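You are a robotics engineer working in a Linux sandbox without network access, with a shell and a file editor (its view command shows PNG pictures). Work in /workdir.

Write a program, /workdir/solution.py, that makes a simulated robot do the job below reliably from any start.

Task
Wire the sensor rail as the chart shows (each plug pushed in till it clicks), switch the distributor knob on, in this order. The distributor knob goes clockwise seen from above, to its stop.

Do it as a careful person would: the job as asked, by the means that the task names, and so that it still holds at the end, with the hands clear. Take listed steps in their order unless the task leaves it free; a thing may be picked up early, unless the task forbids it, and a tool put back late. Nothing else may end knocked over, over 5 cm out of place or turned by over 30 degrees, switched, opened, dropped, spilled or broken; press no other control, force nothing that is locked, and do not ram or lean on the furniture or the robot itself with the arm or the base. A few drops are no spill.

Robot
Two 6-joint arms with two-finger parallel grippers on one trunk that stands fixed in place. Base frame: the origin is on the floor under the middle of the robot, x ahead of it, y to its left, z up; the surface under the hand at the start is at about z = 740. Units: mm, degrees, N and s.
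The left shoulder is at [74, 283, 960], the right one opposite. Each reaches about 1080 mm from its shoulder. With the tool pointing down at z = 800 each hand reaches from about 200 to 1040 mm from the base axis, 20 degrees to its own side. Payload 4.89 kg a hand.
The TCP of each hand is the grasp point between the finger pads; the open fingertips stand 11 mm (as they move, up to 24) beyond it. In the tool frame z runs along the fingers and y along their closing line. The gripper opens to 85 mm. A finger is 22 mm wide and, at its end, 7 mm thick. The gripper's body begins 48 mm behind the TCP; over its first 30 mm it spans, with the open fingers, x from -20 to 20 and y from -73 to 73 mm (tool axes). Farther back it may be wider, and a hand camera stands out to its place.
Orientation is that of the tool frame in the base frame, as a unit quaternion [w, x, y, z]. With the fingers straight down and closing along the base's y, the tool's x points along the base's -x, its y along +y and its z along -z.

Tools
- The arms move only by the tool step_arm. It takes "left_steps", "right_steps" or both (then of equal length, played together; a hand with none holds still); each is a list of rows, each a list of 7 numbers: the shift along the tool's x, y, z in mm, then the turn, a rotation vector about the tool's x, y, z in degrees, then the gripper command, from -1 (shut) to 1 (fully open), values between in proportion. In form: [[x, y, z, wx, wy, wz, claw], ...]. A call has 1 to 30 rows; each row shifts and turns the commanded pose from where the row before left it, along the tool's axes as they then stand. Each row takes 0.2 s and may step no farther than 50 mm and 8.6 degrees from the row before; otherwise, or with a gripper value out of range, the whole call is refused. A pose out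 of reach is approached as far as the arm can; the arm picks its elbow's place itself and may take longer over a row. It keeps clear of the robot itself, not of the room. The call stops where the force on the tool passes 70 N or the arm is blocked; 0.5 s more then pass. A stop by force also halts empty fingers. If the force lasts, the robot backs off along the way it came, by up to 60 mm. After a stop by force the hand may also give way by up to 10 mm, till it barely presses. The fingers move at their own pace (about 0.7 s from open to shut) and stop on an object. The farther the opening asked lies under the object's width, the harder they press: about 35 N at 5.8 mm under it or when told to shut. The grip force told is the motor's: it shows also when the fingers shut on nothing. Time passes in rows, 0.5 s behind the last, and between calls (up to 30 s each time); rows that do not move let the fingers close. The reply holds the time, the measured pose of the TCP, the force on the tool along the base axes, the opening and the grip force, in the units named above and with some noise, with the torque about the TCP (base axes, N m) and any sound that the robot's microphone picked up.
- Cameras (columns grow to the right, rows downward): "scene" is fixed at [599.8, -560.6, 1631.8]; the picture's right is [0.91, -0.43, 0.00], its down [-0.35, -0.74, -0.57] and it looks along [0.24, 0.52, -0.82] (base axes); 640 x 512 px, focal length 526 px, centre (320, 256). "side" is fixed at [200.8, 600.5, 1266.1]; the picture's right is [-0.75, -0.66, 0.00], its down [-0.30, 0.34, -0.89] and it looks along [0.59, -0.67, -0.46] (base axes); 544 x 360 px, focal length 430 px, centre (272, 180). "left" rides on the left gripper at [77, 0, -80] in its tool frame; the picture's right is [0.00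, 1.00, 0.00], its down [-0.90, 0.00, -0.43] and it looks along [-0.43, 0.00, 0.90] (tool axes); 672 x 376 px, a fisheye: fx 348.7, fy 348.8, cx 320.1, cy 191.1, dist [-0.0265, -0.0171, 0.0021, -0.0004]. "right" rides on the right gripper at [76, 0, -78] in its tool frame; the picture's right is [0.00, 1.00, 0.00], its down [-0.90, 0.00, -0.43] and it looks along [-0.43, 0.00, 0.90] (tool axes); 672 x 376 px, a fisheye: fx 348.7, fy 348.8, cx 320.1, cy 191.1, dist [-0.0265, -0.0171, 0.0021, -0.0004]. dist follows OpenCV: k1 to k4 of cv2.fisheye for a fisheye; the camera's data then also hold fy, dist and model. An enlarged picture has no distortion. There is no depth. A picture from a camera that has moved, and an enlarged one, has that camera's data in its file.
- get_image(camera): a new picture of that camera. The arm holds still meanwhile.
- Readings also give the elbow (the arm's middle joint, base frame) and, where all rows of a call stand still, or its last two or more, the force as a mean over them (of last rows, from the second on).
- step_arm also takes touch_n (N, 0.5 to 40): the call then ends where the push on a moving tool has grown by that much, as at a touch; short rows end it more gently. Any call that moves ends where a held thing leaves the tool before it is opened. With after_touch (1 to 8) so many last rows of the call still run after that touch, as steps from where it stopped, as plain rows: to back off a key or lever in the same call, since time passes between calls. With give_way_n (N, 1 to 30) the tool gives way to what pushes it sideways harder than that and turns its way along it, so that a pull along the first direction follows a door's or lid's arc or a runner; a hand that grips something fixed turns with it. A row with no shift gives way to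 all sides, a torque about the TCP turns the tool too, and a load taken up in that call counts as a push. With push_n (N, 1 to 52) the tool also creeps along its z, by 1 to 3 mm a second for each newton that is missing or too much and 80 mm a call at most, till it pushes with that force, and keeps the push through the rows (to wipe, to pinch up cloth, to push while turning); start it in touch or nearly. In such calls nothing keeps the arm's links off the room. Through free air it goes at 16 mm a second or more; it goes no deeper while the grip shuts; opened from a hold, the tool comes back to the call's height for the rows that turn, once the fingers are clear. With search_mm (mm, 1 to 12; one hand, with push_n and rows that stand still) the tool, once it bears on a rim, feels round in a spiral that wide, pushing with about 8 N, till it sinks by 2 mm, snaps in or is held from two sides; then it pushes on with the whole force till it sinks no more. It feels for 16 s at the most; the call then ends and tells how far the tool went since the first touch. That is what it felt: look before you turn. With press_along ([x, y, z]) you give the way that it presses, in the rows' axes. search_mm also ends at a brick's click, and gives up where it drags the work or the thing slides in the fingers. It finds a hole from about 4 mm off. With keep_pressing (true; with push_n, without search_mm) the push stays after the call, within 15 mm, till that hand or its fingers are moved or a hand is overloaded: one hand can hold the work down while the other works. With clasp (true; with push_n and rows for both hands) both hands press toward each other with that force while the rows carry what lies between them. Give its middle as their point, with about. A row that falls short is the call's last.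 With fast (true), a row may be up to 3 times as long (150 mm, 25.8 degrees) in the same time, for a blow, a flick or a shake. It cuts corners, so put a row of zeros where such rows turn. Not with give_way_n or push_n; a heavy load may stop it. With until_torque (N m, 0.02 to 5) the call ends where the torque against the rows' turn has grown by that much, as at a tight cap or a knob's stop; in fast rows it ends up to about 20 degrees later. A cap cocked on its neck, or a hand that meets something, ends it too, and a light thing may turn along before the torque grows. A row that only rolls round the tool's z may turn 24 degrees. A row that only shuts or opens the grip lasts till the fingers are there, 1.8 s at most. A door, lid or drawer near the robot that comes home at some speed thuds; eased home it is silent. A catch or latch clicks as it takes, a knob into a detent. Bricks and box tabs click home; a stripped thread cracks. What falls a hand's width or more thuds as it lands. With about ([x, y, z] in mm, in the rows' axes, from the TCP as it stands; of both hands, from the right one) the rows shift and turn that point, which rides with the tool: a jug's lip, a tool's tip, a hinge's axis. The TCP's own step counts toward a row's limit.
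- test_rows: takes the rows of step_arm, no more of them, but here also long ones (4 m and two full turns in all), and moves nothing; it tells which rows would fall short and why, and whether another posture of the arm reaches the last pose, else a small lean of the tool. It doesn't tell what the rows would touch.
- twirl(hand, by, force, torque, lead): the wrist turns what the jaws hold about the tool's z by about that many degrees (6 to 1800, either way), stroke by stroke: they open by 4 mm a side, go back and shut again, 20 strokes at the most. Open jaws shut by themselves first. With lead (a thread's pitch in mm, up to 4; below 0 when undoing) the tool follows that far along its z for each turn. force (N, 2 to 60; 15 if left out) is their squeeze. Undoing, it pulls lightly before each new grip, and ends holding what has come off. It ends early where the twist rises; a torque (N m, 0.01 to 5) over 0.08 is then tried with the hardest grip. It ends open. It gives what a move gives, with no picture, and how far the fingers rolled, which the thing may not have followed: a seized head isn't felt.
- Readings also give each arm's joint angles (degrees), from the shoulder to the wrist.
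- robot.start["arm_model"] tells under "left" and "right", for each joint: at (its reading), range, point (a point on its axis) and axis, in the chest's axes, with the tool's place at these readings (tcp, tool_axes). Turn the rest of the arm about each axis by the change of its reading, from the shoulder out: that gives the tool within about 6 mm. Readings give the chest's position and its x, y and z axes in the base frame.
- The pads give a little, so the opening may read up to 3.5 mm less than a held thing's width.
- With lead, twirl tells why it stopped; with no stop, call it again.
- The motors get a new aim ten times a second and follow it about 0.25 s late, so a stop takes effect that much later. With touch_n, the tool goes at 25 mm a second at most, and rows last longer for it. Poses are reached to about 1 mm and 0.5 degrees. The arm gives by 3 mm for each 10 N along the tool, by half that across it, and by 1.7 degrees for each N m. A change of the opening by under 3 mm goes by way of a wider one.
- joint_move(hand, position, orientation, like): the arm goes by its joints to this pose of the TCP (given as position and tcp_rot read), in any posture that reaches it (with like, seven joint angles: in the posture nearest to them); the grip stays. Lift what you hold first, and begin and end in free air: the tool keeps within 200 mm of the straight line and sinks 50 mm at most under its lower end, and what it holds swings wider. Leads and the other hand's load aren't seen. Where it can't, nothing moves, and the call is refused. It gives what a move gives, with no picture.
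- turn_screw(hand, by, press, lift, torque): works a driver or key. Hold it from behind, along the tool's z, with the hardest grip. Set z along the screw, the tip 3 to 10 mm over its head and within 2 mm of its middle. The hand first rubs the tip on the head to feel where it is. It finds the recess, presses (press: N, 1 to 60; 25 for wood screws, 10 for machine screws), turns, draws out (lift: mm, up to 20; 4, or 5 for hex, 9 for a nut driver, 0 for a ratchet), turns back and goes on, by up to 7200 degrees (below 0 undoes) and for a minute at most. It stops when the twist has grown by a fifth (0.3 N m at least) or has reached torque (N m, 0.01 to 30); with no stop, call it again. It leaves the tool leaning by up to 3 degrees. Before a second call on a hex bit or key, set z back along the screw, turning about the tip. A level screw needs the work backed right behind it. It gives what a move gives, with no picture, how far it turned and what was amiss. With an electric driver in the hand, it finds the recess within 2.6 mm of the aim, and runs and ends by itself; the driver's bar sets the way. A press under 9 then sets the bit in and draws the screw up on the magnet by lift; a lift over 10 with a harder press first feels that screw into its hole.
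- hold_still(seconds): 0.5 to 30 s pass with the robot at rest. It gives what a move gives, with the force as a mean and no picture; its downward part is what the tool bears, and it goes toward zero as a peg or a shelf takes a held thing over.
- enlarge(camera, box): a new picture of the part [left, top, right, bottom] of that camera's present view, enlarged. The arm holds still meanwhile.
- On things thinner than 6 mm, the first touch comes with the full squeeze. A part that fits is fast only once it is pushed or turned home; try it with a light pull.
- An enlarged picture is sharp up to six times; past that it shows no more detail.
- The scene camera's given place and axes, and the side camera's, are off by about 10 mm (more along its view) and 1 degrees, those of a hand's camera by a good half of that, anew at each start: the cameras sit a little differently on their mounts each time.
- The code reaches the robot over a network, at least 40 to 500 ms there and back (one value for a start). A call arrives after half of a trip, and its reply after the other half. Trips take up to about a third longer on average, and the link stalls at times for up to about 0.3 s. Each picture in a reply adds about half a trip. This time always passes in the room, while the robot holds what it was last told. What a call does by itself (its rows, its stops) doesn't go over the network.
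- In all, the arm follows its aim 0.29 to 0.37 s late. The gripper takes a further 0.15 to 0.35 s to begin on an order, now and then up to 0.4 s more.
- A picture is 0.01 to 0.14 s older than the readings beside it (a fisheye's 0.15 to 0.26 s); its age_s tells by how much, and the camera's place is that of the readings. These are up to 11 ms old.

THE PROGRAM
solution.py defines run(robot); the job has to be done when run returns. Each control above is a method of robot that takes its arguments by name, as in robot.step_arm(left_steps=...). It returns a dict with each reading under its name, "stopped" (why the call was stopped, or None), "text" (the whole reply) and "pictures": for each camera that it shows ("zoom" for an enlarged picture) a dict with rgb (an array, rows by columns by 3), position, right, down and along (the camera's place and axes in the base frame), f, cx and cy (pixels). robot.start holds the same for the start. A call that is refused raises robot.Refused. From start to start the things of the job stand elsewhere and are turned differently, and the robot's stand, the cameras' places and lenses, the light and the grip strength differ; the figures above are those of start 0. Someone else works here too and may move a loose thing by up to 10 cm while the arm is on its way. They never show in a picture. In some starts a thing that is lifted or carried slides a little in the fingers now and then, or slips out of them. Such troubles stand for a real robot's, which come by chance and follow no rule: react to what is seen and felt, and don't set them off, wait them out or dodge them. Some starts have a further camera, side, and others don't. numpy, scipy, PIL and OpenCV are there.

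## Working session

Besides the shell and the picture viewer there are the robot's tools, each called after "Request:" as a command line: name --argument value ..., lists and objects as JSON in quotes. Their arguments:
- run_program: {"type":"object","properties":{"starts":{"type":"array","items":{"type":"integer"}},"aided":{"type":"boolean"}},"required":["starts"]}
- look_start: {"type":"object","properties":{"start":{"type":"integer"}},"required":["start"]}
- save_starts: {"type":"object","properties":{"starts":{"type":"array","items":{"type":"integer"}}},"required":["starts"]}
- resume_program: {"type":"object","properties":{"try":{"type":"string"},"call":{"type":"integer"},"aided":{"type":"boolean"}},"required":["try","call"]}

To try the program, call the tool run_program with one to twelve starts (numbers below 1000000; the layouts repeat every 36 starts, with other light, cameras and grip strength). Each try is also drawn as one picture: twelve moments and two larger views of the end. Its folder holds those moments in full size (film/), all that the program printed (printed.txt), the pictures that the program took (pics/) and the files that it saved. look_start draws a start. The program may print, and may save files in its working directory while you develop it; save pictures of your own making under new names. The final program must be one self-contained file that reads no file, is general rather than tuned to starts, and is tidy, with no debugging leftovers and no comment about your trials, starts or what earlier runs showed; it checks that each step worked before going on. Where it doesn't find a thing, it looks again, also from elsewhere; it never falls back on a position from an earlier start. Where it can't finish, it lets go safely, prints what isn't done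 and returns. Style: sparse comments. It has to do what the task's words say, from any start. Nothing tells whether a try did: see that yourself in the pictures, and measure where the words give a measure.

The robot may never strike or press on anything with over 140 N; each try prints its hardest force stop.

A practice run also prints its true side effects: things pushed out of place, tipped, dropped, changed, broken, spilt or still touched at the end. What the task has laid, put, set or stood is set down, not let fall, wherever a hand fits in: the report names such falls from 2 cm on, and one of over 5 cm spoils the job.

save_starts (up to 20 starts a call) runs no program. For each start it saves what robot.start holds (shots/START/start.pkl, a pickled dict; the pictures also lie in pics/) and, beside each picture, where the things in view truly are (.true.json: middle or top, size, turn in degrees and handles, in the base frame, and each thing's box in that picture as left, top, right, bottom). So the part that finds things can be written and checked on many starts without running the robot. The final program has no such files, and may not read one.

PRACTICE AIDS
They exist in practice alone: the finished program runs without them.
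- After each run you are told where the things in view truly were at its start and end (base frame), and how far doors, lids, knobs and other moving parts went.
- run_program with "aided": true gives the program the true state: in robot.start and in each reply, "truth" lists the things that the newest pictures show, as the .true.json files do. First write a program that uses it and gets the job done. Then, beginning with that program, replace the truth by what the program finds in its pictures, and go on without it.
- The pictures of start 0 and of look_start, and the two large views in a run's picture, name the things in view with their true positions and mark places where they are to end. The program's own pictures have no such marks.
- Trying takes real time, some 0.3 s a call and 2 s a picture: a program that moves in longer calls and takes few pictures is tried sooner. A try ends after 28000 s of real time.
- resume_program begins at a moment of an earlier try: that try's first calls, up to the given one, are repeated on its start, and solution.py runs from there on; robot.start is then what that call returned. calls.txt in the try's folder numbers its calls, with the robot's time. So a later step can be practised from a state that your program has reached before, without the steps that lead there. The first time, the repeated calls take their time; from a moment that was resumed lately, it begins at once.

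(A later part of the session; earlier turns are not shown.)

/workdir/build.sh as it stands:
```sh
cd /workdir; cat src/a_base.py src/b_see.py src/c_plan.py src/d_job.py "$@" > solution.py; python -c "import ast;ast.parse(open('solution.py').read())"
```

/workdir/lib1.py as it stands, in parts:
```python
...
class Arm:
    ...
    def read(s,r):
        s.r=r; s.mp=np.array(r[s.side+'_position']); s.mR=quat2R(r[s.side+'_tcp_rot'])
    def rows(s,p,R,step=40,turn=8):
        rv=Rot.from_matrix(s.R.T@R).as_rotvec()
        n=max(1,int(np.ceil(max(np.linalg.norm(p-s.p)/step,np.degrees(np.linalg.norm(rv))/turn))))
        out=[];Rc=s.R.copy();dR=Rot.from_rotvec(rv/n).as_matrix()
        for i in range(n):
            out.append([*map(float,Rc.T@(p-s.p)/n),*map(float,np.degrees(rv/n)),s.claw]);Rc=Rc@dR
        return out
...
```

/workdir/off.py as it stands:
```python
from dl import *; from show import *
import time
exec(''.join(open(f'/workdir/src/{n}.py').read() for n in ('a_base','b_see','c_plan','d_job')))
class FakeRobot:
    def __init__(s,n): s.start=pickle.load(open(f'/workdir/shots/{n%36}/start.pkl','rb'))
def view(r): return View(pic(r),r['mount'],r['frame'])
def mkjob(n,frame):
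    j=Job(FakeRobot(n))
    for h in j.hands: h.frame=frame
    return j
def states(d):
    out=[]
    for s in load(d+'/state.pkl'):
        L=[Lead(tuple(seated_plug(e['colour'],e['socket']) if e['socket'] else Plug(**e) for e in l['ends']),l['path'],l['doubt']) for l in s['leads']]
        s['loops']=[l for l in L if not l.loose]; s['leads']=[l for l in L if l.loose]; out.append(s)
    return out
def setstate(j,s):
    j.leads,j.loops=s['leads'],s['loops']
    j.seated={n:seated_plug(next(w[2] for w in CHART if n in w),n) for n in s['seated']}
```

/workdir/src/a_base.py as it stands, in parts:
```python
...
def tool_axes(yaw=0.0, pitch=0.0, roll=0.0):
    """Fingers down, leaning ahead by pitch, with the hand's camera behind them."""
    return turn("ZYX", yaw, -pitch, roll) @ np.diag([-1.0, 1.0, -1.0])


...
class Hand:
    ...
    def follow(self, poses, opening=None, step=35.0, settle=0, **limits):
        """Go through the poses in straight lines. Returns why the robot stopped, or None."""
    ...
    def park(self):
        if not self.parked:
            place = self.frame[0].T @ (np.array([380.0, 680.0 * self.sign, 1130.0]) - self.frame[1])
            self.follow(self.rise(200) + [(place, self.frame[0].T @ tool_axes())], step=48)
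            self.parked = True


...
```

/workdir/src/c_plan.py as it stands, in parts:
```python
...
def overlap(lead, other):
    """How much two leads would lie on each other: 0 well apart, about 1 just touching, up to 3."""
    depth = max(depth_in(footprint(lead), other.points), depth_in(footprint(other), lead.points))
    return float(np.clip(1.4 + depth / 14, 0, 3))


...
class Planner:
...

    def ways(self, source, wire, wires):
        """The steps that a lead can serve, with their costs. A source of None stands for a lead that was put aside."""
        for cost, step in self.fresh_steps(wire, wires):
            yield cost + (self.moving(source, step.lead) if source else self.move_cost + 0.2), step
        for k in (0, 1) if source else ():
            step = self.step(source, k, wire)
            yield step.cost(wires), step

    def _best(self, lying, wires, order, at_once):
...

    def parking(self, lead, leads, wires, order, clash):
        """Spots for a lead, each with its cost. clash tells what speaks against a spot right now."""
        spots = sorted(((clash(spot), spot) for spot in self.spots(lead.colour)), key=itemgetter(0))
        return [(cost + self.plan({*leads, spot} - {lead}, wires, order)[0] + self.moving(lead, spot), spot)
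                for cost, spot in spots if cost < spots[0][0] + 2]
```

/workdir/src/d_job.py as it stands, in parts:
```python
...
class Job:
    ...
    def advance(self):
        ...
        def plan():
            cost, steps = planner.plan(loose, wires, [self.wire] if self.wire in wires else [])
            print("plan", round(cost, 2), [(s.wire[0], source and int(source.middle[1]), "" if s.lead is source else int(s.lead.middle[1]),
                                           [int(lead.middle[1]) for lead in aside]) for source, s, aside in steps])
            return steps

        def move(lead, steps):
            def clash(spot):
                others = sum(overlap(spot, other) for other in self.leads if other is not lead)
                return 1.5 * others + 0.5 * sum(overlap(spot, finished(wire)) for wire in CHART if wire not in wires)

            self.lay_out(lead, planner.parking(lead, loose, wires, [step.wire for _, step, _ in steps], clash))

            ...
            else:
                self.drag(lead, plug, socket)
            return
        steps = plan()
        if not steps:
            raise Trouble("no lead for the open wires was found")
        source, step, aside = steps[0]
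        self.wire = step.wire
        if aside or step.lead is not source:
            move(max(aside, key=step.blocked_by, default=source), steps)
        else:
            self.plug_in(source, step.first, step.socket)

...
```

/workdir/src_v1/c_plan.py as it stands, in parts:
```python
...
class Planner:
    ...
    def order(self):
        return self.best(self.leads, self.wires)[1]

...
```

```bash
cd /workdir && python - <<'E'
p='src/c_plan.py'; s=open(p).read()
i=s.index("    def ways(self"); j=s.index("    def parking(")
s=s[:i]+'''    def _best(self, lying, put_aside, wires, order):
        best = (np.inf, ())
        for wire, source in itertools.product(order[:1] or wires, lying | put_aside):
            if source.colour != wire[2]:
                continue
            ways = [(cost + self.moving(source, step.lead), step) for cost, step in self.fresh_steps(wire, wires)]
            if source in lying:
                ways += [(step.cost(wires), step) for step in (self.step(source, k, wire) for k in (0, 1))]
            others, limit = lying - {source}, self.move_cost + 0.2
            for cost, step in ways:
                blocks = [step.blocked_by(lead) for lead in others]
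                cost += sum(min(block, limit) for block in blocks)
                if cost < best[0]:
                    aside = frozenset(lead for lead, block in zip(others, blocks) if block > limit)
                    rest, steps = self.best(others - aside, (put_aside | aside) - {source}, wires - {wire}, order[1:])
                    if cost + rest < best[0]:
                        best = (cost + rest, ((source, step, aside),) + steps)
        return best if best[1] else (0.0, ())

    def plan(self, leads, wires, order=()):
        """The cost and the steps, each as (its lead as that lies now, step, leads to put aside before it)."""
        return self.best(frozenset(leads), frozenset(), frozenset(wires), tuple(order))

'''+s[j:]
open(p,'w').write(s)
p='src/d_job.py'; s=open(p).read()
s=s.replace('''        def move(lead, steps):
            def clash(spot):
                others = sum(overlap(spot, other) for other in self.leads if other is not lead)
                return 1.5 * others + 0.5''','''        def move(lead, steps, keep_clear=()):
            def clash(spot):
                others = sum(overlap(spot, other) for other in self.leads if other is not lead)
                others += sum(step.blocked_by(spot) for step in keep_clear)
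                return 1.5 * others + 0.5''')
s=s.replace('''        if aside or step.lead is not source:
            move(max(aside, key=step.blocked_by, default=source), steps)
''','''        if aside:
            move(max(aside, key=step.blocked_by), steps, [step])
        elif step.lead is not source:
            move(source, steps)
''')
s=s.replace("[self.wire] if self.wire in wires else [])","[self.wire] if self.moves and self.wire in wires else [])")
open(p,'w').write(s)
E
python t11.py runs/011_start0 runs/011_start18 2>&1 | cut -c1-200 | head -50
```

```text
plan 7.45 [('STOP', 143, '', []), ('PART', -122, '', [-107]), ('LIFT', 16, 20, []), ('EJECT', -293, -39, []), ('TOOL', -107, -299, []), ('CLAMP', 381, 300, [])]
   WIRE STOP with [-211.  144.] first PORT 1
plan 7.29 [('PART', -122, '', [-107]), ('LIFT', 16, 20, []), ('EJECT', -293, -39, []), ('TOOL', -107, -299, []), ('CLAMP', 381, 300, [])]
relay yellow [-250. -108.] at 0 -> -90.0 -400.0
plan 6.0 [('PART', -122, '', []), ('LIFT', 16, 20, []), ('EJECT', -293, -39, []), ('TOOL', -399, -299, []), ('CLAMP', 381, 300, [])]
   WIRE PART with [-165. -123.] first PART
plan 5.81 [('LIFT', 16, 20, []), ('EJECT', -293, -39, []), ('TOOL', -399, -299, []), ('CLAMP', 381, 300, [])]
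relay black [-211.   17.] at 0 -> -90.0 20.0
plan 4.78 [('LIFT', 20, '', []), ('EJECT', -293, -39, []), ('TOOL', -399, -299, []), ('CLAMP', 381, 300, [])]
   WIRE LIFT with [-190.   21.] first PORT 5
plan 4.66 [('EJECT', -293, -39, []), ('TOOL', -399, -299, []), ('CLAMP', 381, 300, [])]
relay black [-155. -294.] at 0 -> -135.0 -40.0
plan 3.44 [('EJECT', -39, '', []), ('TOOL', -399, -299, []), ('CLAMP', 381, 300, [])]
   WIRE EJECT with [-235.  -39.] first EJECT
plan 2.74 [('TOOL', -399, -299, []), ('CLAMP', 381, 300, [])]
relay yellow [-190. -399.] at 0 -> -90.0 -300.0
plan 1.65 [('TOOL', -299, '', []), ('CLAMP', 381, 300, [])]
   WIRE TOOL with [-190. -299.] first PORT 6
plan 1.35 [('CLAMP', 381, 300, [])]
relay yellow [-120.  382.] at 0 -> -90.0 300.0
plan 0.27 [('CLAMP', 300, '', [])]
   WIRE CLAMP with [-190.  301.] first PORT 2
== runs/011_start0 [840. -50. 740.] relays 5 time 35
plan 7.53 [('STOP', 266, '', [215]), ('CLAMP', -63, 300, []), ('LIFT', -25, '', []), ('PART', -123, '', []), ('EJECT', -306, -39, []), ('TOOL', 215, -299, [])]
Traceback (most recent call last):
  File "/workdir/t11.py", line 28, in <module>
    for d in sys.argv[1:]: dry(d)
                           ~~~^^^
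  File "/workdir/t11.py", line 25, in dry
    try: j.advance()
         ~~~~~~~~~^^
  File "<string>", line 1298, in advance
  File "<string>", line 1278, in move
  File "<string>", line 1190, in lay_out
off.Trouble: the lead cannot be grasped
```

```bash
cd /workdir && cat > src/x_probe.py <<'E'


def run(robot):
    import re
    job = Job(robot)
    for hand in job.hands: hand.park()
    for hand in job.hands:
      hand.follow([(np.array([480., 250 * hand.sign, 1000]), tool_axes())], step=48)
      for z in (765, 900, 1060):
        for yaw in ((-90, -45, 0, 45, 90) if hand.sign > 0 else (-90, 90)):
            out = []
            for y in (0, 100, 200, 283, 380, 480):
                rot, pos = hand.aim; rows = []
                R = tool_axes(yaw, 0)
                xs = list(range(440, 150, -10))
                for p in [np.array([x, y * hand.sign, z], float) for x in xs]:
                    rows.append([*map(float, rot.T @ (p - pos)), *map(float, Rotation.from_matrix(rot.T @ R).as_rotvec(degrees=True)), 0.0]); rot, pos = R, p
                t = robot.test_rows(**{hand.side + '_steps': rows})['text']
                m = re.search(r'rows? (\d+)', t); w = re.search(r'\(row \d+: ([^;]*)', t)
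                out.append((xs[int(m.group(1)) - 1], w.group(1)[-9:]) if m else None)
            print(hand.side[0], z, yaw, *[f'{o[0]}:{o[1]}' if o else '-' for o in out], sep=' | ')
      hand.park()
E
./build.sh src/x_probe.py
```

```text
(no output)
```

Request:
run_program --starts '[18]' --aided true

```text
start 18: the program ran to its end; ended at 34 s after 132 calls; force stops 0; side effects: none; picture: runs/013_start18/film.png
truly, at the start (base frame, mm): yellow lead middle [295.0, 235.0, 743.0]; yellow plug middle [406.0, 187.0, 747.0], turned 127.0 degrees; yellow plug middle [368.0, 138.0, 747.0], turned 45.0 degrees; yellow lead middle [304.0, -75.0, 747.0]; yellow plug middle [407.0, -8.0, 747.0], turned 110.0 degrees; yellow plug middle [426.0, -68.0, 747.0], turned -145.0 degrees; black lead middle [384.0, -34.0, 743.0]; black plug middle [483.0, 22.0, 747.0], turned -82.0 degrees; black plug middle [515.0, -37.0, 747.0], turned -77.0 degrees; black lead middle [329.0, -312.0, 743.0]; black plug middle [443.0, -267.0, 747.0], turned 76.0 degrees; black plug middle [450.0, -328.0, 747.0], turned -65.0 degrees; yellow lead middle [383.0, 256.0, 744.0]; yellow plug middle [488.0, 318.0, 747.0], turned 107.0 degrees; yellow plug middle [505.0, 259.0, 747.0], turned 106.0 degrees; yellow lead middle [304.0, -106.0, 743.0]
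truly, at the end (base frame, mm): yellow lead middle [295.0, 235.0, 743.0]; yellow plug middle [406.0, 187.0, 747.0], turned 127.0 degrees; yellow plug middle [368.0, 138.0, 747.0], turned 45.0 degrees; yellow lead middle [304.0, -75.0, 747.0]; yellow plug middle [407.0, -8.0, 747.0], turned 110.0 degrees; yellow plug middle [426.0, -68.0, 747.0], turned -145.0 degrees; black lead middle [384.0, -34.0, 743.0]; black plug middle [483.0, 22.0, 747.0], turned -82.0 degrees; black plug middle [515.0, -37.0, 747.0], turned -77.0 degrees; black lead middle [329.0, -312.0, 743.0]; black plug middle [443.0, -267.0, 747.0], turned 76.0 degrees; black plug middle [450.0, -328.0, 747.0], turned -65.0 degrees; yellow lead middle [383.0, 256.0, 744.0]; yellow plug middle [488.0, 318.0, 747.0], turned 107.0 degrees; yellow plug middle [505.0, 259.0, 747.0], turned 106.0 degrees; yellow lead middle [304.0, -106.0, 743.0]
l | 765 | -90 | 230:ot's body | 230:ot's body | 230:ot's body | 290:ot's body | 320:ot's body | 320:ot's body
l | 765 | -45 | 210:ot's body | 210:ot's body | 220:ot's body | 290:ot's body | 320:ot's body | 320:ot's body
l | 765 | 0 | 170:ot's body | 170:ot's body | 220:ot's body | 290:ot's body | 320:ot's body | 320:ot's body
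l | 765 | 45 | 210:ot's body | 210:ot's body | 220:ot's body | 290:ot's body | 320:ot's body | 320:ot's body
l | 765 | 90 | 230:ot's body | 230:ot's body | 230:ot's body | 290:ot's body | 320:ot's body | 320:ot's body
l | 900 | -90 | - | - | - | 210:ot's body | 250:ot's body | 240:ot's body
l | 900 | -45 | - | - | - | 190:ot's body | 260:ot's body | 250:ot's body
l | 900 | 0 | - | - | - | 220:ot's body | 260:ot's body | 250:ot's body
l | 900 | 45 | - | - | - | 190:ot's body | 270:ot's body | 260:ot's body
l | 900 | 90 | - | - | - | 210:ot's body | 250:ot's body | 250:ot's body
l | 1060 | -90 | - | - | - | - | 190:ot's body | 230:ot's body
l | 1060 | -45 | - | - | - | - | 190:ot's body | 230:ot's body
l | 1060 | 0 | - | - | - | - | 190:ot's body | 230:ot's body
l | 1060 | 45 | - | - | - | - | 190:ot's body | 230:ot's body
l | 1060 | 90 | - | - | - | - | 190:ot's body | 230:ot's body
r | 765 | -90 | 230:ot's body | 230:ot's body | 230:ot's body | 290:ot's body | 320:ot's body | 320:ot's body
r | 765 | 90 | 230:ot's body | 230:ot's body | 230:ot's body | 290:ot's body | 320:ot's body | 320:ot's body
r | 900 | -90 | - | - | - | 210:ot's body | 250:ot's body | 250:ot's body
r | 900 | 90 | - | - | - | 210:ot's body | 250:ot's body | 240:ot's body
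r | 1060 | -90 | - | - | - | - | 190:ot's body | 230:ot's body
r | 1060 | 90 | - | - | - | - | 190:ot's body | 230:ot's body
```

```bash
cd /workdir; ls; cat build.sh; wc -l src/*.py; cat src/a_base.py
```

```text
brief.py
build.sh
cam.py
dl.py
lib0.py
lib1.py
mont.py
off.py
pics
runs
shots
show.py
solution.py
src
src_v1
start0
t1.py
t10.py
t11.py
t2.py
t3.py
t4.py
t5.py
t6.py
t7.py
t8.py
t9.py
tops.py
v
cd /workdir; cat src/a_base.py src/b_see.py src/c_plan.py src/d_job.py "$@" > solution.py; python -c "import ast;ast.parse(open('solution.py').read())"
  398 src/a_base.py
  306 src/b_see.py
  218 src/c_plan.py
  450 src/d_job.py
   66 src/dev.py
   17 src/x_collect.py
   62 src/x_lift.py
   22 src/x_probe.py
   70 src/x_relay.py
 1609 total
"""Wire the sensor rail as its chart shows, then switch the distributor on.

Lengths are in mm and angles in degrees. Once the rail is found, all places are in the rail frame: its origin
is on the table under the middle of the distributor's socket face, x points into the sockets, y left, z up.
"""
import itertools
from dataclasses import dataclass, replace
from functools import cache, cached_property
from operator import itemgetter

import cv2
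import numpy as np
from scipy.ndimage import map_coordinates
from scipy.optimize import least_squares, minimize
from scipy.spatial import ConvexHull
from scipy.spatial.transform import Rotation

CHART = [("CLAMP", "PORT 2", "yellow"), ("STOP", "PORT 1", "yellow"), ("LIFT", "PORT 5", "black"),
         ("EJECT", "PORT 4", "black"), ("PART", "PORT 8", "yellow"), ("TOOL", "PORT 6", "yellow")]

TABLE_Z = 740.0
TABLE_EDGE = -318.0
PORTS = {f"PORT {n}": 135.0 - 30 * n for n in range(1, 9)}
SOCKETS = {"CLAMP": 290.0, "STOP": 230.0, "LIFT": 170.0, **PORTS, "EJECT": -170.0, "PART": -230.0, "TOOL": -290.0}
SOCKET_Z = 45.0
RAIL_TOP = 77.0
PLATE_END, PLATE_TOP = 326.0, 25.0
SEATED_X = -17.0
KNOB = np.array([35.0, 75.0, 83.0])
LAMP = np.array([36.0, 15.0, 79.0])

# Places along a plug's axis, from its middle.
TAIL, BODY_REAR, BODY_MIDDLE, BODY_FRONT, TIP = -27.0, -17.0, -5.0, 7.0, 27.0
PLUG_R = 7.0
CABLE_R = 2.3
CABLE_LENGTH = 382.0
HANG = 228.0

MOST_DOUBT = 40.0

FINGERTIP = 23.6
OPENING, CABLE_OPENING = 22.0, 16.0
PLUG_WIDTHS, CABLE_WIDTHS = (11.5, 15.2), (2.0, 6.0)
X, Y, Z = np.eye(3)


class Trouble(Exception):
    """A step that did not work."""


def unit(v):
    v = np.asarray(v, float)
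    return v / (np.linalg.norm(v, axis=-1, keepdims=True) + 1e-12)


def heading(yaw):
    a = np.radians(yaw)
    return np.stack([np.cos(a), np.sin(a), np.zeros_like(a)], -1)


def yaw_of(v):
    v = np.asarray(v)
    return np.degrees(np.arctan2(v[..., 1], v[..., 0]))


def wrap(angle):
    return (angle + 180) % 360 - 180


def turn(axes, *angles):
    return Rotation.from_euler(axes, angles if len(angles) > 1 else angles[0], degrees=True).as_matrix()


def tool_axes(yaw=0.0, pitch=0.0, roll=0.0):
    """Fingers down, leaning ahead by pitch, with the hand's camera behind them."""
    return turn("ZYX", yaw, -pitch, roll) @ np.diag([-1.0, 1.0, -1.0])


def lattice(origin, down, right, rows, cols):
    return origin + np.asarray(rows)[:, None, None] * down + np.asarray(cols)[None, :, None] * right


def socket_point(name):
    return np.array([0.0, SOCKETS[name], SOCKET_Z])


class View:
    """A picture with its camera. mount corrects the camera's given pose; frame is the frame of all points."""

    def __init__(self, picture, mount=np.zeros(6), frame=(np.eye(3), np.zeros(3))):
        self.picture = picture
        self.rgb = picture["rgb"]
        axes = Rotation.from_matrix(np.array([picture[k] for k in ("right", "down", "along")]).T).as_matrix()
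        self.eye = frame[0].T @ (np.asarray(picture["position"]) + axes @ mount[:3] - frame[1])
        self.axes = frame[0].T @ axes @ Rotation.from_rotvec(mount[3:], degrees=True).as_matrix()
        self.focal = np.array([picture["f"], picture.get("fy", picture["f"])])
        self.centre = np.array([picture["cx"], picture["cy"]])
        self.dist = picture["dist"] if picture.get("model") == "fisheye" else None

    def project(self, points):
        q = (np.asarray(points, float) - self.eye) @ self.axes
        if self.dist is None:
            return q[..., :2] / np.maximum(q[..., 2:], 1e-3) * self.focal + self.centre
        r = np.hypot(q[..., 0], q[..., 1]) + 1e-9
        t = np.arctan2(r, q[..., 2])
        bent = t * (1 + sum(k * t ** (2 * i + 2) for i, k in enumerate(self.dist)))
        return q[..., :2] * (bent / r)[..., None] * self.focal + self.centre

    def warp(self, points):
        """The colours at a lattice of points, and which of the points are in the picture."""
        uv = self.project(points).astype(np.float32)
        rows, cols = self.rgb.shape[:2]
        seen = (uv > 1).all(-1) & (uv[..., 0] < cols - 2) & (uv[..., 1] < rows - 2)
        image = cv2.remap(self.rgb, uv[..., 0], uv[..., 1], cv2.INTER_LINEAR, borderMode=cv2.BORDER_REPLICATE)
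        return image.astype(np.float32), seen

    def at_height(self, points, z):
        """Where the lines of sight through the points reach the height z."""
        sight = np.asarray(points, float) - self.eye
        return self.eye + sight * ((z - self.eye[2]) / sight[..., 2])[..., None]


class Hand:
    def __init__(self, robot, side):
        self.robot, self.side = robot, side
        self.sign = 1 if side == "left" else -1
        self.frame = (np.eye(3), np.zeros(3))
        self.mount = np.zeros(6)
        self.claw = 1.0
        self.heard = ""
        self.parked = False
        self._read(robot.start)
        self.aim = self.measured
        self.lens = robot.start["pictures"][side]
        camera = View(self.lens, frame=self.measured)
        self.camera_at, self.camera_axes = camera.eye, camera.axes

        model = robot.start["arm_model"][side]
        points, axes = np.array(model["point"]), np.array(model["axis"])
        self.shoulder = points[0] + robot.start["chest position"]
        self.arm_length = sum(np.linalg.norm(np.cross(points[i + 1] - points[i], axes[1])) for i in (2, 3))
        self.arm_offset = abs((points[6] - points[0]) @ axes[1])
        self.wrist_link = abs((points[6] - points[4]) @ axes[5])
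        self.tool_length = abs((np.array(model["tcp"]) - points[5]) @ axes[6])

    def _read(self, reply):
        w, x, y, z = reply[f"{self.side}_tcp_rot"]
        self.measured = (Rotation.from_quat([x, y, z, w]).as_matrix(), np.array(reply[f"{self.side}_position"]))
        self.reply = reply
        self.opening = reply[f"{self.side}_opening"]
        self._listen(reply)

    def _listen(self, reply):
        self.heard += " ".join(line for line in reply["text"].splitlines() if line.startswith("heard"))
        return reply

    @property
    def position(self):
        return self.frame[0].T @ (self.measured[1] - self.frame[1])

    @property
    def axes(self):
        return self.frame[0].T @ self.measured[0]

    @property
    def target(self):
        return self.frame[0].T @ (self.aim[1] - self.frame[1])

    @property
    def force(self):
        return self.frame[0].T @ self.reply[f"{self.side}_ft_force"]

    def point(self, in_tool):
        return self.position + self.axes @ in_tool

    def spare_reach(self, position, axes):
        """How far the arm is from being stretched out at this pose, or from meeting the trunk or the other arm."""
        place, along = self.frame[0] @ position + self.frame[1], self.frame[0] @ axes[:, 2]
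        room = min(place[0] - 220, self.sign * place[1] + 90 + 1.3 * max(0, place[0] - 290))
        wrist = place - self.tool_length * along - self.shoulder
        out = np.hypot(*wrist[:2])
        if out < 2 * self.arm_offset:
            return -100.0
        ahead = heading(yaw_of(wrist) + self.sign * np.degrees(np.arcsin(self.arm_offset / out)))
        link = unit(np.cross(along, np.cross(Z, ahead)))
        inner = wrist - self.wrist_link * link * np.sign(link @ ahead)
        return min(room, self.arm_length - np.hypot(inner @ ahead, inner[2]))

    def reaches(self, poses):
        return all(self.spare_reach(*pose) > 10 for pose in poses)

    def move(self, position, axes=None, **how):
        return self.follow([(position, axes)], **how)

    def shift(self, by, **how):
        return self.move(self.target + by, **how)

    def follow(self, poses, opening=None, step=35.0, settle=0, **limits):
        """Go through the poses in straight lines. Returns why the robot stopped, or None."""
        if opening is not None:
            self.claw = float(np.clip(opening / 42.5 - 1, -1, 1))
        self.parked = False
        rot, pos = self.aim
        rows = []
        for position, axes in poses:
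            goal = self.frame[0] @ position + self.frame[1]
            spin = np.zeros(3) if axes is None else Rotation.from_matrix(rot.T @ self.frame[0] @ axes).as_rotvec()
            n = max(1, int(np.ceil(max(np.linalg.norm(goal - pos) / step, np.degrees(np.linalg.norm(spin)) / 8))))
            stride = (goal - pos) / n
            for _ in range(n):
                row = [*(rot.T @ stride), *np.degrees(spin / n), self.claw]
                rot, pos = rot @ Rotation.from_rotvec(spin / n).as_matrix(), pos + stride
                rows.append(([float(v) for v in row], (rot, pos)))
        rows += [([0.0] * 6 + [self.claw], (rot, pos))] * settle
        for first in range(0, len(rows), 30):
            batch = rows[first:first + 30]
            self._read(self.robot.step_arm(**{f"{self.side}_steps": [row for row, _ in batch]}, **limits))
            self.aim = batch[-1][1]
            if self.reply["stopped"]:
                self.aim = self.measured
                return self.reply["stopped"]
        if np.linalg.norm(self.force) < 3:
            # The robot's own aim is not reported, so ours is drawn toward where the unloaded tool really is.
            error = self.measured[1] - pos
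            share = 1.0 if np.linalg.norm(error) > 6 else 0.3
            twist = Rotation.from_matrix(rot.T @ self.measured[0]).as_rotvec()
            self.aim = (rot @ Rotation.from_rotvec(share * twist).as_matrix(), pos + share * error)
        return None

    def go(self, poses, **how):
        """A move through free air that has to arrive."""
        stopped = self.follow(poses, **how)
        if stopped or np.linalg.norm(self.position - poses[-1][0]) > 10:
            raise Trouble(f"the {self.side} hand did not arrive: {stopped or 'it fell short'}")

    def grip(self, opening):
        self.shift(np.zeros(3), opening=opening)

    def trim(self, error_of, tolerance, tries=4):
        """Nudge the tool till error_of() is small: the joints stick, so one move may miss by a millimetre or two."""
        for _ in range(tries):
            if np.linalg.norm(error_of()) < tolerance:
                break
            self.shift(0.8 * error_of())

    def camera_pose(self, eye, axes):
        """The tool's pose that puts the camera at eye."""
        return eye - axes @ (self.camera_at + self.camera_axes @ self.mount[:3]), axes

    def facing(self, point, distance, axes):
        return self.camera_pose(point - distance * axes @ self.camera_axes[:, 2], axes)

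    def look(self, at=None):
        """A picture from the hand's camera, enlarged around the points at, if given."""
        if at is None:
            return View(self._listen(self.robot.get_image(camera=self.side))["pictures"][self.side], self.mount, self.frame)
        rot, pos = self.measured
        lens = dict(self.lens, position=pos + rot @ self.camera_at)
        lens["right"], lens["down"], lens["along"] = (rot @ self.camera_axes).T
        uv = View(lens, self.mount, self.frame).project(np.reshape(at, (-1, 3)))
        size = np.array(self.lens["rgb"].shape[1::-1])
        low = np.clip(uv.min(0) - 3, 0, size - 40)
        high = np.clip(uv.max(0) + 3, low + 40, size)
        reply = self._listen(self.robot.enlarge(camera=self.side, box=[int(v) for v in (*low, *high)]))
        return View(reply["pictures"]["zoom"], self.mount, self.frame)

    def rise(self, height):
        """Straight up to this height over the table."""
        lack = TABLE_Z + height - self.measured[1][2]
        return [(self.target + lack * Z, None)] if lack > 5 else []

    def park(self):
        if not self.parked:
            place = self.frame[0].T @ (np.array([380.0, 680.0 * self.sign, 1130.0]) - self.frame[1])
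            self.follow(self.rise(200) + [(place, self.frame[0].T @ tool_axes())], step=48)
            self.parked = True


def disc(radius, inner=-1.0):
    r = np.hypot(*np.mgrid[-int(radius):int(radius) + 1, -int(radius):int(radius) + 1])
    return ((r <= radius) & (r > inner)).astype(np.float32)


def mean_over(image, kernel):
    return cv2.filter2D(image, -1, kernel / kernel.sum())


def peaks(score, radius, floor):
    """Local maxima as (row, column), the best first."""
    top = (score >= cv2.dilate(score, disc(radius).astype(np.uint8))) & (score > floor)
    found = []
    for p in sorted(np.argwhere(top), key=lambda p: -score[tuple(p)]):
        if all(np.hypot(*(p - q)) > radius for q in found):
            found.append(p)
    return found


def spot_distributor(view):
    """A rough rail frame from the big amber block in a picture, or None."""
    ground = lattice(Z * (TABLE_Z + RAIL_TOP), X, Y, np.arange(300, 1150, 2.0), np.arange(-700, 700, 2.0))
    image, seen = view.warp(ground)
    hue, saturation, value = cv2.split(cv2.cvtColor(image.astype(np.uint8), cv2.COLOR_RGB2HSV))
    amber = (seen & (hue > 15) & (hue < 34) & (saturation > 130) & (value > 45)).astype(np.float32)
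    solid = (mean_over(amber, disc(9)) > 0.45).astype(np.uint8)
    count, labels, stats, _ = cv2.connectedComponentsWithStats(solid)
    for label in 1 + np.argsort(-stats[1:count, cv2.CC_STAT_AREA]):
        points = ground[labels == label][:, :2]
        spread, directions = np.linalg.eigh(np.cov(points.T)) if len(points) > 1200 else (np.zeros(2), None)
        if 200 < np.sqrt(12 * spread[1]) < 330 and np.sqrt(12 * spread[0]) < 130:
            inward = directions[:, 0] * np.sign(directions[0, 0])
            back = np.percentile((points - points.mean(0)) @ inward, 97)
            return turn("z", yaw_of(inward)), np.array([*(points.mean(0) + (back - 48) * inward), TABLE_Z])
    return None


def find_ports(view):
    """The pixels of the eight port holes, from port 1 on, or None."""
    pitch = 0.25
    face = lattice(SOCKET_Z * Z, -Z, -Y, np.arange(-55, 55, pitch), np.arange(-190, 190, pitch))
    image, seen = view.warp(face)
    red, chroma = image[..., 0], image[..., 0] - image[..., 2]
    rim = disc(5.5 / pitch, 4 / pitch)
    bright = mean_over(red, rim) + 5
    amber = np.minimum(mean_over(chroma, rim) / bright, 0.6)
    score = (1 - mean_over(red, disc(2.6 / pitch)) / bright) * np.maximum(amber, 0)
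    score *= cv2.erode(seen.astype(np.uint8), disc(24).astype(np.uint8), borderValue=0)
    spots = np.array(peaks(score, 10 / pitch, 0.12)[:12])
    if len(spots) < 8:
        return None
    holes = []
    offsets = np.mgrid[-18:19, -18:19]
    for row, col in spots:
        patch = red[row - 18:row + 19, col - 18:col + 19]
        dark, light = np.percentile(patch, [10, 75])
        weight = np.clip((0.3 * dark + 0.7 * light - patch) / (0.5 * (light - dark) + 1e-6), 0, 1) * disc(18)
        holes.append(face[row, col] - pitch * (offsets * weight).sum((1, 2)) @ [Z, Y] / weight.sum())
    basis = np.vander(np.arange(8.0), 4)
    for chosen in itertools.combinations(holes, 8):
        row = np.array(sorted(chosen, key=lambda p: -p[1]))
        even = basis @ np.linalg.lstsq(basis, row, rcond=None)[0]
        if np.abs(row - even).max() < 0.6 and 150 < row[0, 1] - row[7, 1] < 300:
            return view.project(row)
    return None


def fit_mount(hand, sightings):
    """Fit the camera's mounting error and the rail frame to the port holes seen from several poses."""
    ports = np.array([socket_point(name) for name in PORTS])

    def frame_of(v):
        return turn("z", v[9]), v[6:9].copy()

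    def residuals(v):
        errors = [v[:3] / 10, v[3:6], [(v[8] - TABLE_Z) / 5]]
        for picture, pixels in sightings:
            view = View(picture, v[:6], frame_of(v))
            mm_per_pixel = np.linalg.norm(ports - view.eye, axis=1)[:, None] / view.focal
            errors.append(((view.project(ports) - pixels) * mm_per_pixel).ravel() / 0.3)
        return np.concatenate(errors)

    fit = least_squares(residuals, [*hand.mount, *hand.frame[1], yaw_of(hand.frame[0][:, 0])], loss="soft_l1")
    hand.mount, hand.frame = fit.x[:6], frame_of(fit.x)
    return 0.3 * np.sqrt(np.mean(fit.fun[7:].reshape(len(sightings), -1) ** 2, axis=1))


def calibrate(hand):
    middle = SOCKET_Z * Z
    toward = 0.6 * yaw_of(hand.frame[0].T @ (hand.frame[1] - hand.shoulder))
    poses = [(330, 0, 18, 0), (250, 28, 20, 0), (230, 0, 36, 0), (250, -28, 20, 0), (240, 0, 2, 0),
             (250, 0, 22, 18), (250, 0, 22, -18), (380, 0, 10, 0), (300, 15, 30, 0), (300, -15, 30, 0)]
    sightings = []
    for count, (nearest, yaw, pitch, roll) in enumerate(poses, 1):
        axes = tool_axes(toward + yaw, pitch, roll)
        options = (hand.facing(middle, distance, axes) for distance in range(nearest, 480, 15))
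        pose = next((p for p in options if hand.spare_reach(*p) > 15), None)
        if pose is None or hand.follow([pose], opening=85, settle=3):
            continue
        span = 150 if sightings else 175
        view = hand.look(lattice(middle, Z, Y, [-30, 30], [-span, span]))
        pixels = find_ports(view)
        if pixels is not None:
            sightings.append((view.picture, pixels))
            errors = fit_mount(hand, sightings)
            if errors.max() > 0.6 and len(sightings) > 3:
                del sightings[errors.argmax()]
                errors = fit_mount(hand, sightings)
            if count >= 7 and len(sightings) >= 5 and errors.max() < 0.6:
                return
    raise Trouble(f"the {hand.side} camera could not make out the distributor's ports")


def find_rail(hand):
    for y, pitch in ((-100, 20), (-300, 15), (100, 15), (-100, 35), (-100, 0)):
        hand.follow([(np.array([470.0, y, 1150.0]), tool_axes(0, pitch))], opening=0, settle=1)
        frame = spot_distributor(hand.look())
        if frame is not None:
            return frame
    raise Trouble("the distributor was not found")
```

```bash
cd /workdir; cat src/c_plan.py
```

```text
def grasp_pose(point, yaw, pitch=0.0):
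    """The tool's pose with its fingertips on either side of the point: on the table, unless the point is raised."""
    axes = tool_axes(yaw, pitch)
    height = FINGERTIP * np.cos(np.radians(pitch)) + 11 * abs(np.sin(np.radians(pitch))) + max(0.0, point[2] - PLUG_R - 2)
    return point + axes[:, 2] * (height - point[2]) / axes[2, 2], axes


def arch(point, yaw, hang, forward):
    """The poses that raise a lead by a point of its cable, in an arc toward its plugs, till it hangs clear of all else."""
    position, axes = grasp_pose(point, yaw)
    places = [position + (1 - np.cos(t)) * forward + hang * np.sin(t) * Z for t in np.radians(np.arange(0, 91, 15))]
    return [(place, axes) for place in places + [places[-1] + 60 * Z]]


def laying(spot, yaw, hang):
    """The poses that lay a hanging lead out on a spot: its plugs touch first and are drawn into line."""
    bend = np.array([max(spot.ends[0].position[0] - hang + 30, TABLE_EDGE - 15), spot.middle[1], CABLE_R])
    return arch(bend, np.copysign(90, yaw), hang, (hang - 45) * X)[::-1]


def handling(lead):
    """The farthest poses of a hand that lifts this lead or lays it down."""
    bend = lead.path[len(lead.path) // 2]
    plugs = (lead.ends[0].position + lead.ends[1].position) / 2
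    return [arch(bend, yaw, HANG, 0.9 * (plugs - bend))[-1] for yaw in (-90, 90)]


def gripper_gap(pose, points, opening=OPENING):
    """How far the nearest of the points is outside the gripper's outline, which takes in the room between the fingers."""
    x, y, z = ((points - pose[0]) @ pose[1]).T
    back = FINGERTIP - z
    half = opening / 2
    wide = np.interp(back, [6, 9, 38, 50, 95], [half + 6.5, half + 13.5, half + 13.5, half + 31, 68])
    deep = np.interp(back, [36, 40, 58, 62, 106, 110], [11, 14, 14, 20, 20, 56])
    return np.maximum(np.maximum(np.abs(y) - wide, np.abs(x) - deep), -back - 8).min(initial=99.0)


def crowding(pose, plugs=(), cables=(), opening=OPENING):
    """How much plugs and cables are in the way of a grasp: 0 not at all, 0.6 just touching, up to 1.3."""
    gaps = [gripper_gap(pose, plug.points, opening) - PLUG_R for plug in plugs]
    gaps += [gripper_gap(pose, cable, opening) - CABLE_R for cable in cables]
    return float(np.clip(0.6 - min(gaps, default=99) / 15, 0, 1.3))


def outline(*groups):
    return ConvexHull(np.concatenate(groups)[:, :2]).equations


def depth_in(area, points):
    """How far the deepest of the points is inside a convex outline; below 0 if all are outside."""
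    return -(points[:, :2] @ area[:, :2].T + area[:, 2]).max(1).min()


def polyline(corners, count):
    return np.concatenate([np.linspace(p, q, count, endpoint=False) for p, q in itertools.pairwise(corners)])


def wire_sockets(wire):
    return sorted(wire[:2], key=lambda name: -SOCKETS[name])


def partner_of(socket):
    wire = next(wire for wire in CHART if socket in wire)
    return wire[1 - wire.index(socket)]


@cache
def rail_points():
    points = [np.stack(np.meshgrid(*(np.linspace(a, b, int(b - a) // 7 + 2) for a, b in spans)), -1).reshape(-1, 3)
              for spans in rail_blocks() + [((20, 50), (60, 90), (RAIL_TOP, 98))]]
    return np.concatenate(points)


@cache
def finished(wire):
    """The loop that a wire is expected to make."""
    ends = tuple(seated_plug(wire[2], name) for name in wire_sockets(wire))
    middle, tail = (ends[0].position + ends[1].position) / 2 * Y, SEATED_X + TAIL
    half = ends[0].position[1] - middle[1]
    apex = tail - 28 - np.sqrt(136 ** 2 - (half - 28) ** 2)
    leg = polyline([(tail, half, SOCKET_Z), (tail - 28, 0.93 * half, 42), (apex + 22, 32, 22), (apex + 6, 18, 15), (apex, 0, 15)], 12)
    return Lead(ends, np.concatenate([leg, leg[::-1] * [1, -1, 1]]) + middle)


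@cache
def layouts(colour):
    """The ways in which a lead can be laid out afresh: as a U with its plugs toward the rail."""
    leads = []
    for x, y in itertools.product((-90.0, -135.0), np.arange(-540, 541, 20.0)):
        ends = tuple(Plug(colour, np.array([x, y + aside, PLUG_R]), 0.0) for aside in (34, -34))
        leg = polyline([(TAIL, 34, CABLE_R), (-175, 32, CABLE_R), (-198, 0, CABLE_R)], 15)
        leads.append(Lead(ends, np.concatenate([leg, leg[::-1] * [1, -1, 1]]) + [x, y, 0]))
    return leads


def swung(colour, socket, yaw):
    """The loose plug of a lead whose other plug is in the socket, with its half of the cable turned by yaw."""
    bend = np.array([-203, SOCKETS[socket] + np.clip(yaw, -40, 40), PLUG_R])
    return Plug(colour, bend + 190 * heading(np.array(yaw)), yaw)


def trailing(plug, socket):
    """Where a plug is expected once the other plug of its lead is in the socket: the stiff cable pushes it ahead."""
    x, aside = min(plug.position[0] + 25, -20), plug.position[1] - SOCKETS[socket]
    aside = np.sign(aside) * np.clip(abs(aside), -1.3 * x, 290)
    return Plug(plug.colour, np.array([x, SOCKETS[socket] + aside, PLUG_R]), float(yaw_of([x + 215, 0.55 * aside])))


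@cache
def usual_grasp(plug):
    return grasp_pose(plug.along(BODY_MIDDLE), plug.yaw, 15)


@cache
def crowded_by(plug, lead):
    return crowding(usual_grasp(plug), lead.ends, [lead.path])


@cache
def footprint(lead):
    return outline(lead.points)


@cache
def overlap(lead, other):
    """How much two leads would lie on each other: 0 well apart, about 1 just touching, up to 3."""
    depth = max(depth_in(footprint(lead), other.points), depth_in(footprint(other), lead.points))
    return float(np.clip(1.4 + depth / 14, 0, 3))


@cache
def hindrance(plug, wire):
    """What a finished wire costs a loose plug: it may be in the fingers' way, or enclose the plug."""
    enclosed = np.clip(0.5 + depth_in(footprint(finished(wire)), plug.position[None]) / 40, 0, 1)
    return max(crowded_by(plug, finished(wire)), 0.8 * enclosed)


class Step:
    """A wire laid with a lead, beginning with the lead's end k."""

    def __init__(self, lead, k, wire, can_bring):
        self.lead, self.wire = lead, wire
        self.first, second = lead.ends[k], lead.ends[1 - k]
        self.socket = wire_sockets(wire)[k]
        self.later = trailing(second, self.socket)
        aside = (SOCKETS[self.socket] - second.position[1]) * (1 - 2 * k)
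        crossed = min(distance_to(point, lead.path[-len(lead.path) // 3:]) for point in lead.path[:len(lead.path) // 3]) < 14
        self.effort = np.linalg.norm(self.first.position - socket_point(self.socket)) / 800 + 1.2 * crossed
        self.effort += np.clip((60 - aside) / 40, 0, 3) + max(0, aside - 290) / 60 + max(0, abs(self.first.yaw) - 55) / 40
        self.effort += 2 * crowding(usual_grasp(self.first), [second])
        if self.effort < 3:
            self.effort += 5 * (not can_bring(self.first, self.socket)) + 1.2 * (not can_bring(self.later, partner_of(self.socket)))
        self.area = outline(lead.points, finished(wire).points, self.later.points)
        self.hindered_by, self.blocked_by = cache(self._hindered_by), cache(self._blocked_by)

    def _hindered_by(self, wire):
        on_plugs = hindrance(self.first, wire) + max(hindrance(plug, wire) for plug in (*self.lead.ends, self.later))
        return 1.3 * on_plugs + 0.1 * overlap(self.lead, finished(wire))

    def _blocked_by(self, lead):
        depth = depth_in(self.area, lead.points)
        if depth < -45:
            return 0.0
        return float(np.clip(0.8 + depth / 14, 0, 3)) + 2 * crowded_by(self.first, lead) + 1.5 * crowded_by(self.later, lead)

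    def cost(self, wires):
        return self.effort + sum(self.hindered_by(wire) for wire in CHART if wire not in wires)


class Planner:
    """Chooses the order of the wires, their leads, and which leads are to be laid out afresh or put aside first."""

    def __init__(self, hands, can_bring, move_cost):
        self.move_cost = move_cost
        self.hands_for = cache(lambda lead: {hand for hand in hands if hand.reaches(handling(lead))})
        self.step = cache(lambda lead, k, wire: Step(lead, k, wire, can_bring))
        self.spots = cache(lambda colour: [spot for spot in layouts(colour) if self.hands_for(spot)])
        self.fresh_steps, self.moving, self.best = cache(self._fresh_steps), cache(self._moving), cache(self._best)

    def _fresh_steps(self, wire, wires):
        near = [spot for spot in self.spots(wire[2]) if abs(spot.middle[1] - finished(wire).middle[1]) < 200]
        options = sorted(((step.cost(wires), step) for step in (self.step(spot, k, wire) for spot in near for k in (0, 1))), key=itemgetter(0))
        return [option for option in options[:24] if option[0] < options[0][0] + 0.7]

    def _moving(self, lead, spot):
        relays = 1 if self.hands_for(lead) & self.hands_for(spot) else 2.3
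        return relays * self.move_cost + np.linalg.norm(lead.middle - spot.middle) / 1200

    def _best(self, lying, put_aside, wires, order):
        best = (np.inf, ())
        for wire, source in itertools.product(order[:1] or wires, lying | put_aside):
            if source.colour != wire[2]:
                continue
            ways = [(cost + self.moving(source, step.lead), step) for cost, step in self.fresh_steps(wire, wires)]
            if source in lying:
                ways += [(step.cost(wires), step) for step in (self.step(source, k, wire) for k in (0, 1))]
            others, limit = lying - {source}, self.move_cost + 0.2
            for cost, step in ways:
                blocks = [step.blocked_by(lead) for lead in others]
                cost += sum(min(block, limit) for block in blocks)
                if cost < best[0]:
                    aside = frozenset(lead for lead, block in zip(others, blocks) if block > limit)
                    rest, steps = self.best(others - aside, (put_aside | aside) - {source}, wires - {wire}, order[1:])
                    if cost + rest < best[0]:
                        best = (cost + rest, ((source, step, aside),) + steps)
        return best if best[1] else (0.0, ())

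    def plan(self, leads, wires, order=()):
        """The cost and the steps, each as (its lead as that lies now, step, leads to put aside before it)."""
        return self.best(frozenset(leads), frozenset(), frozenset(wires), tuple(order))

    def parking(self, lead, leads, wires, order, clash):
        """Spots for a lead, each with its cost. clash tells what speaks against a spot right now."""
        spots = sorted(((clash(spot), spot) for spot in self.spots(lead.colour)), key=itemgetter(0))
        return [(cost + self.plan({*leads, spot} - {lead}, wires, order)[0] + self.moving(lead, spot), spot)
                for cost, spot in spots if cost < spots[0][0] + 2]
```

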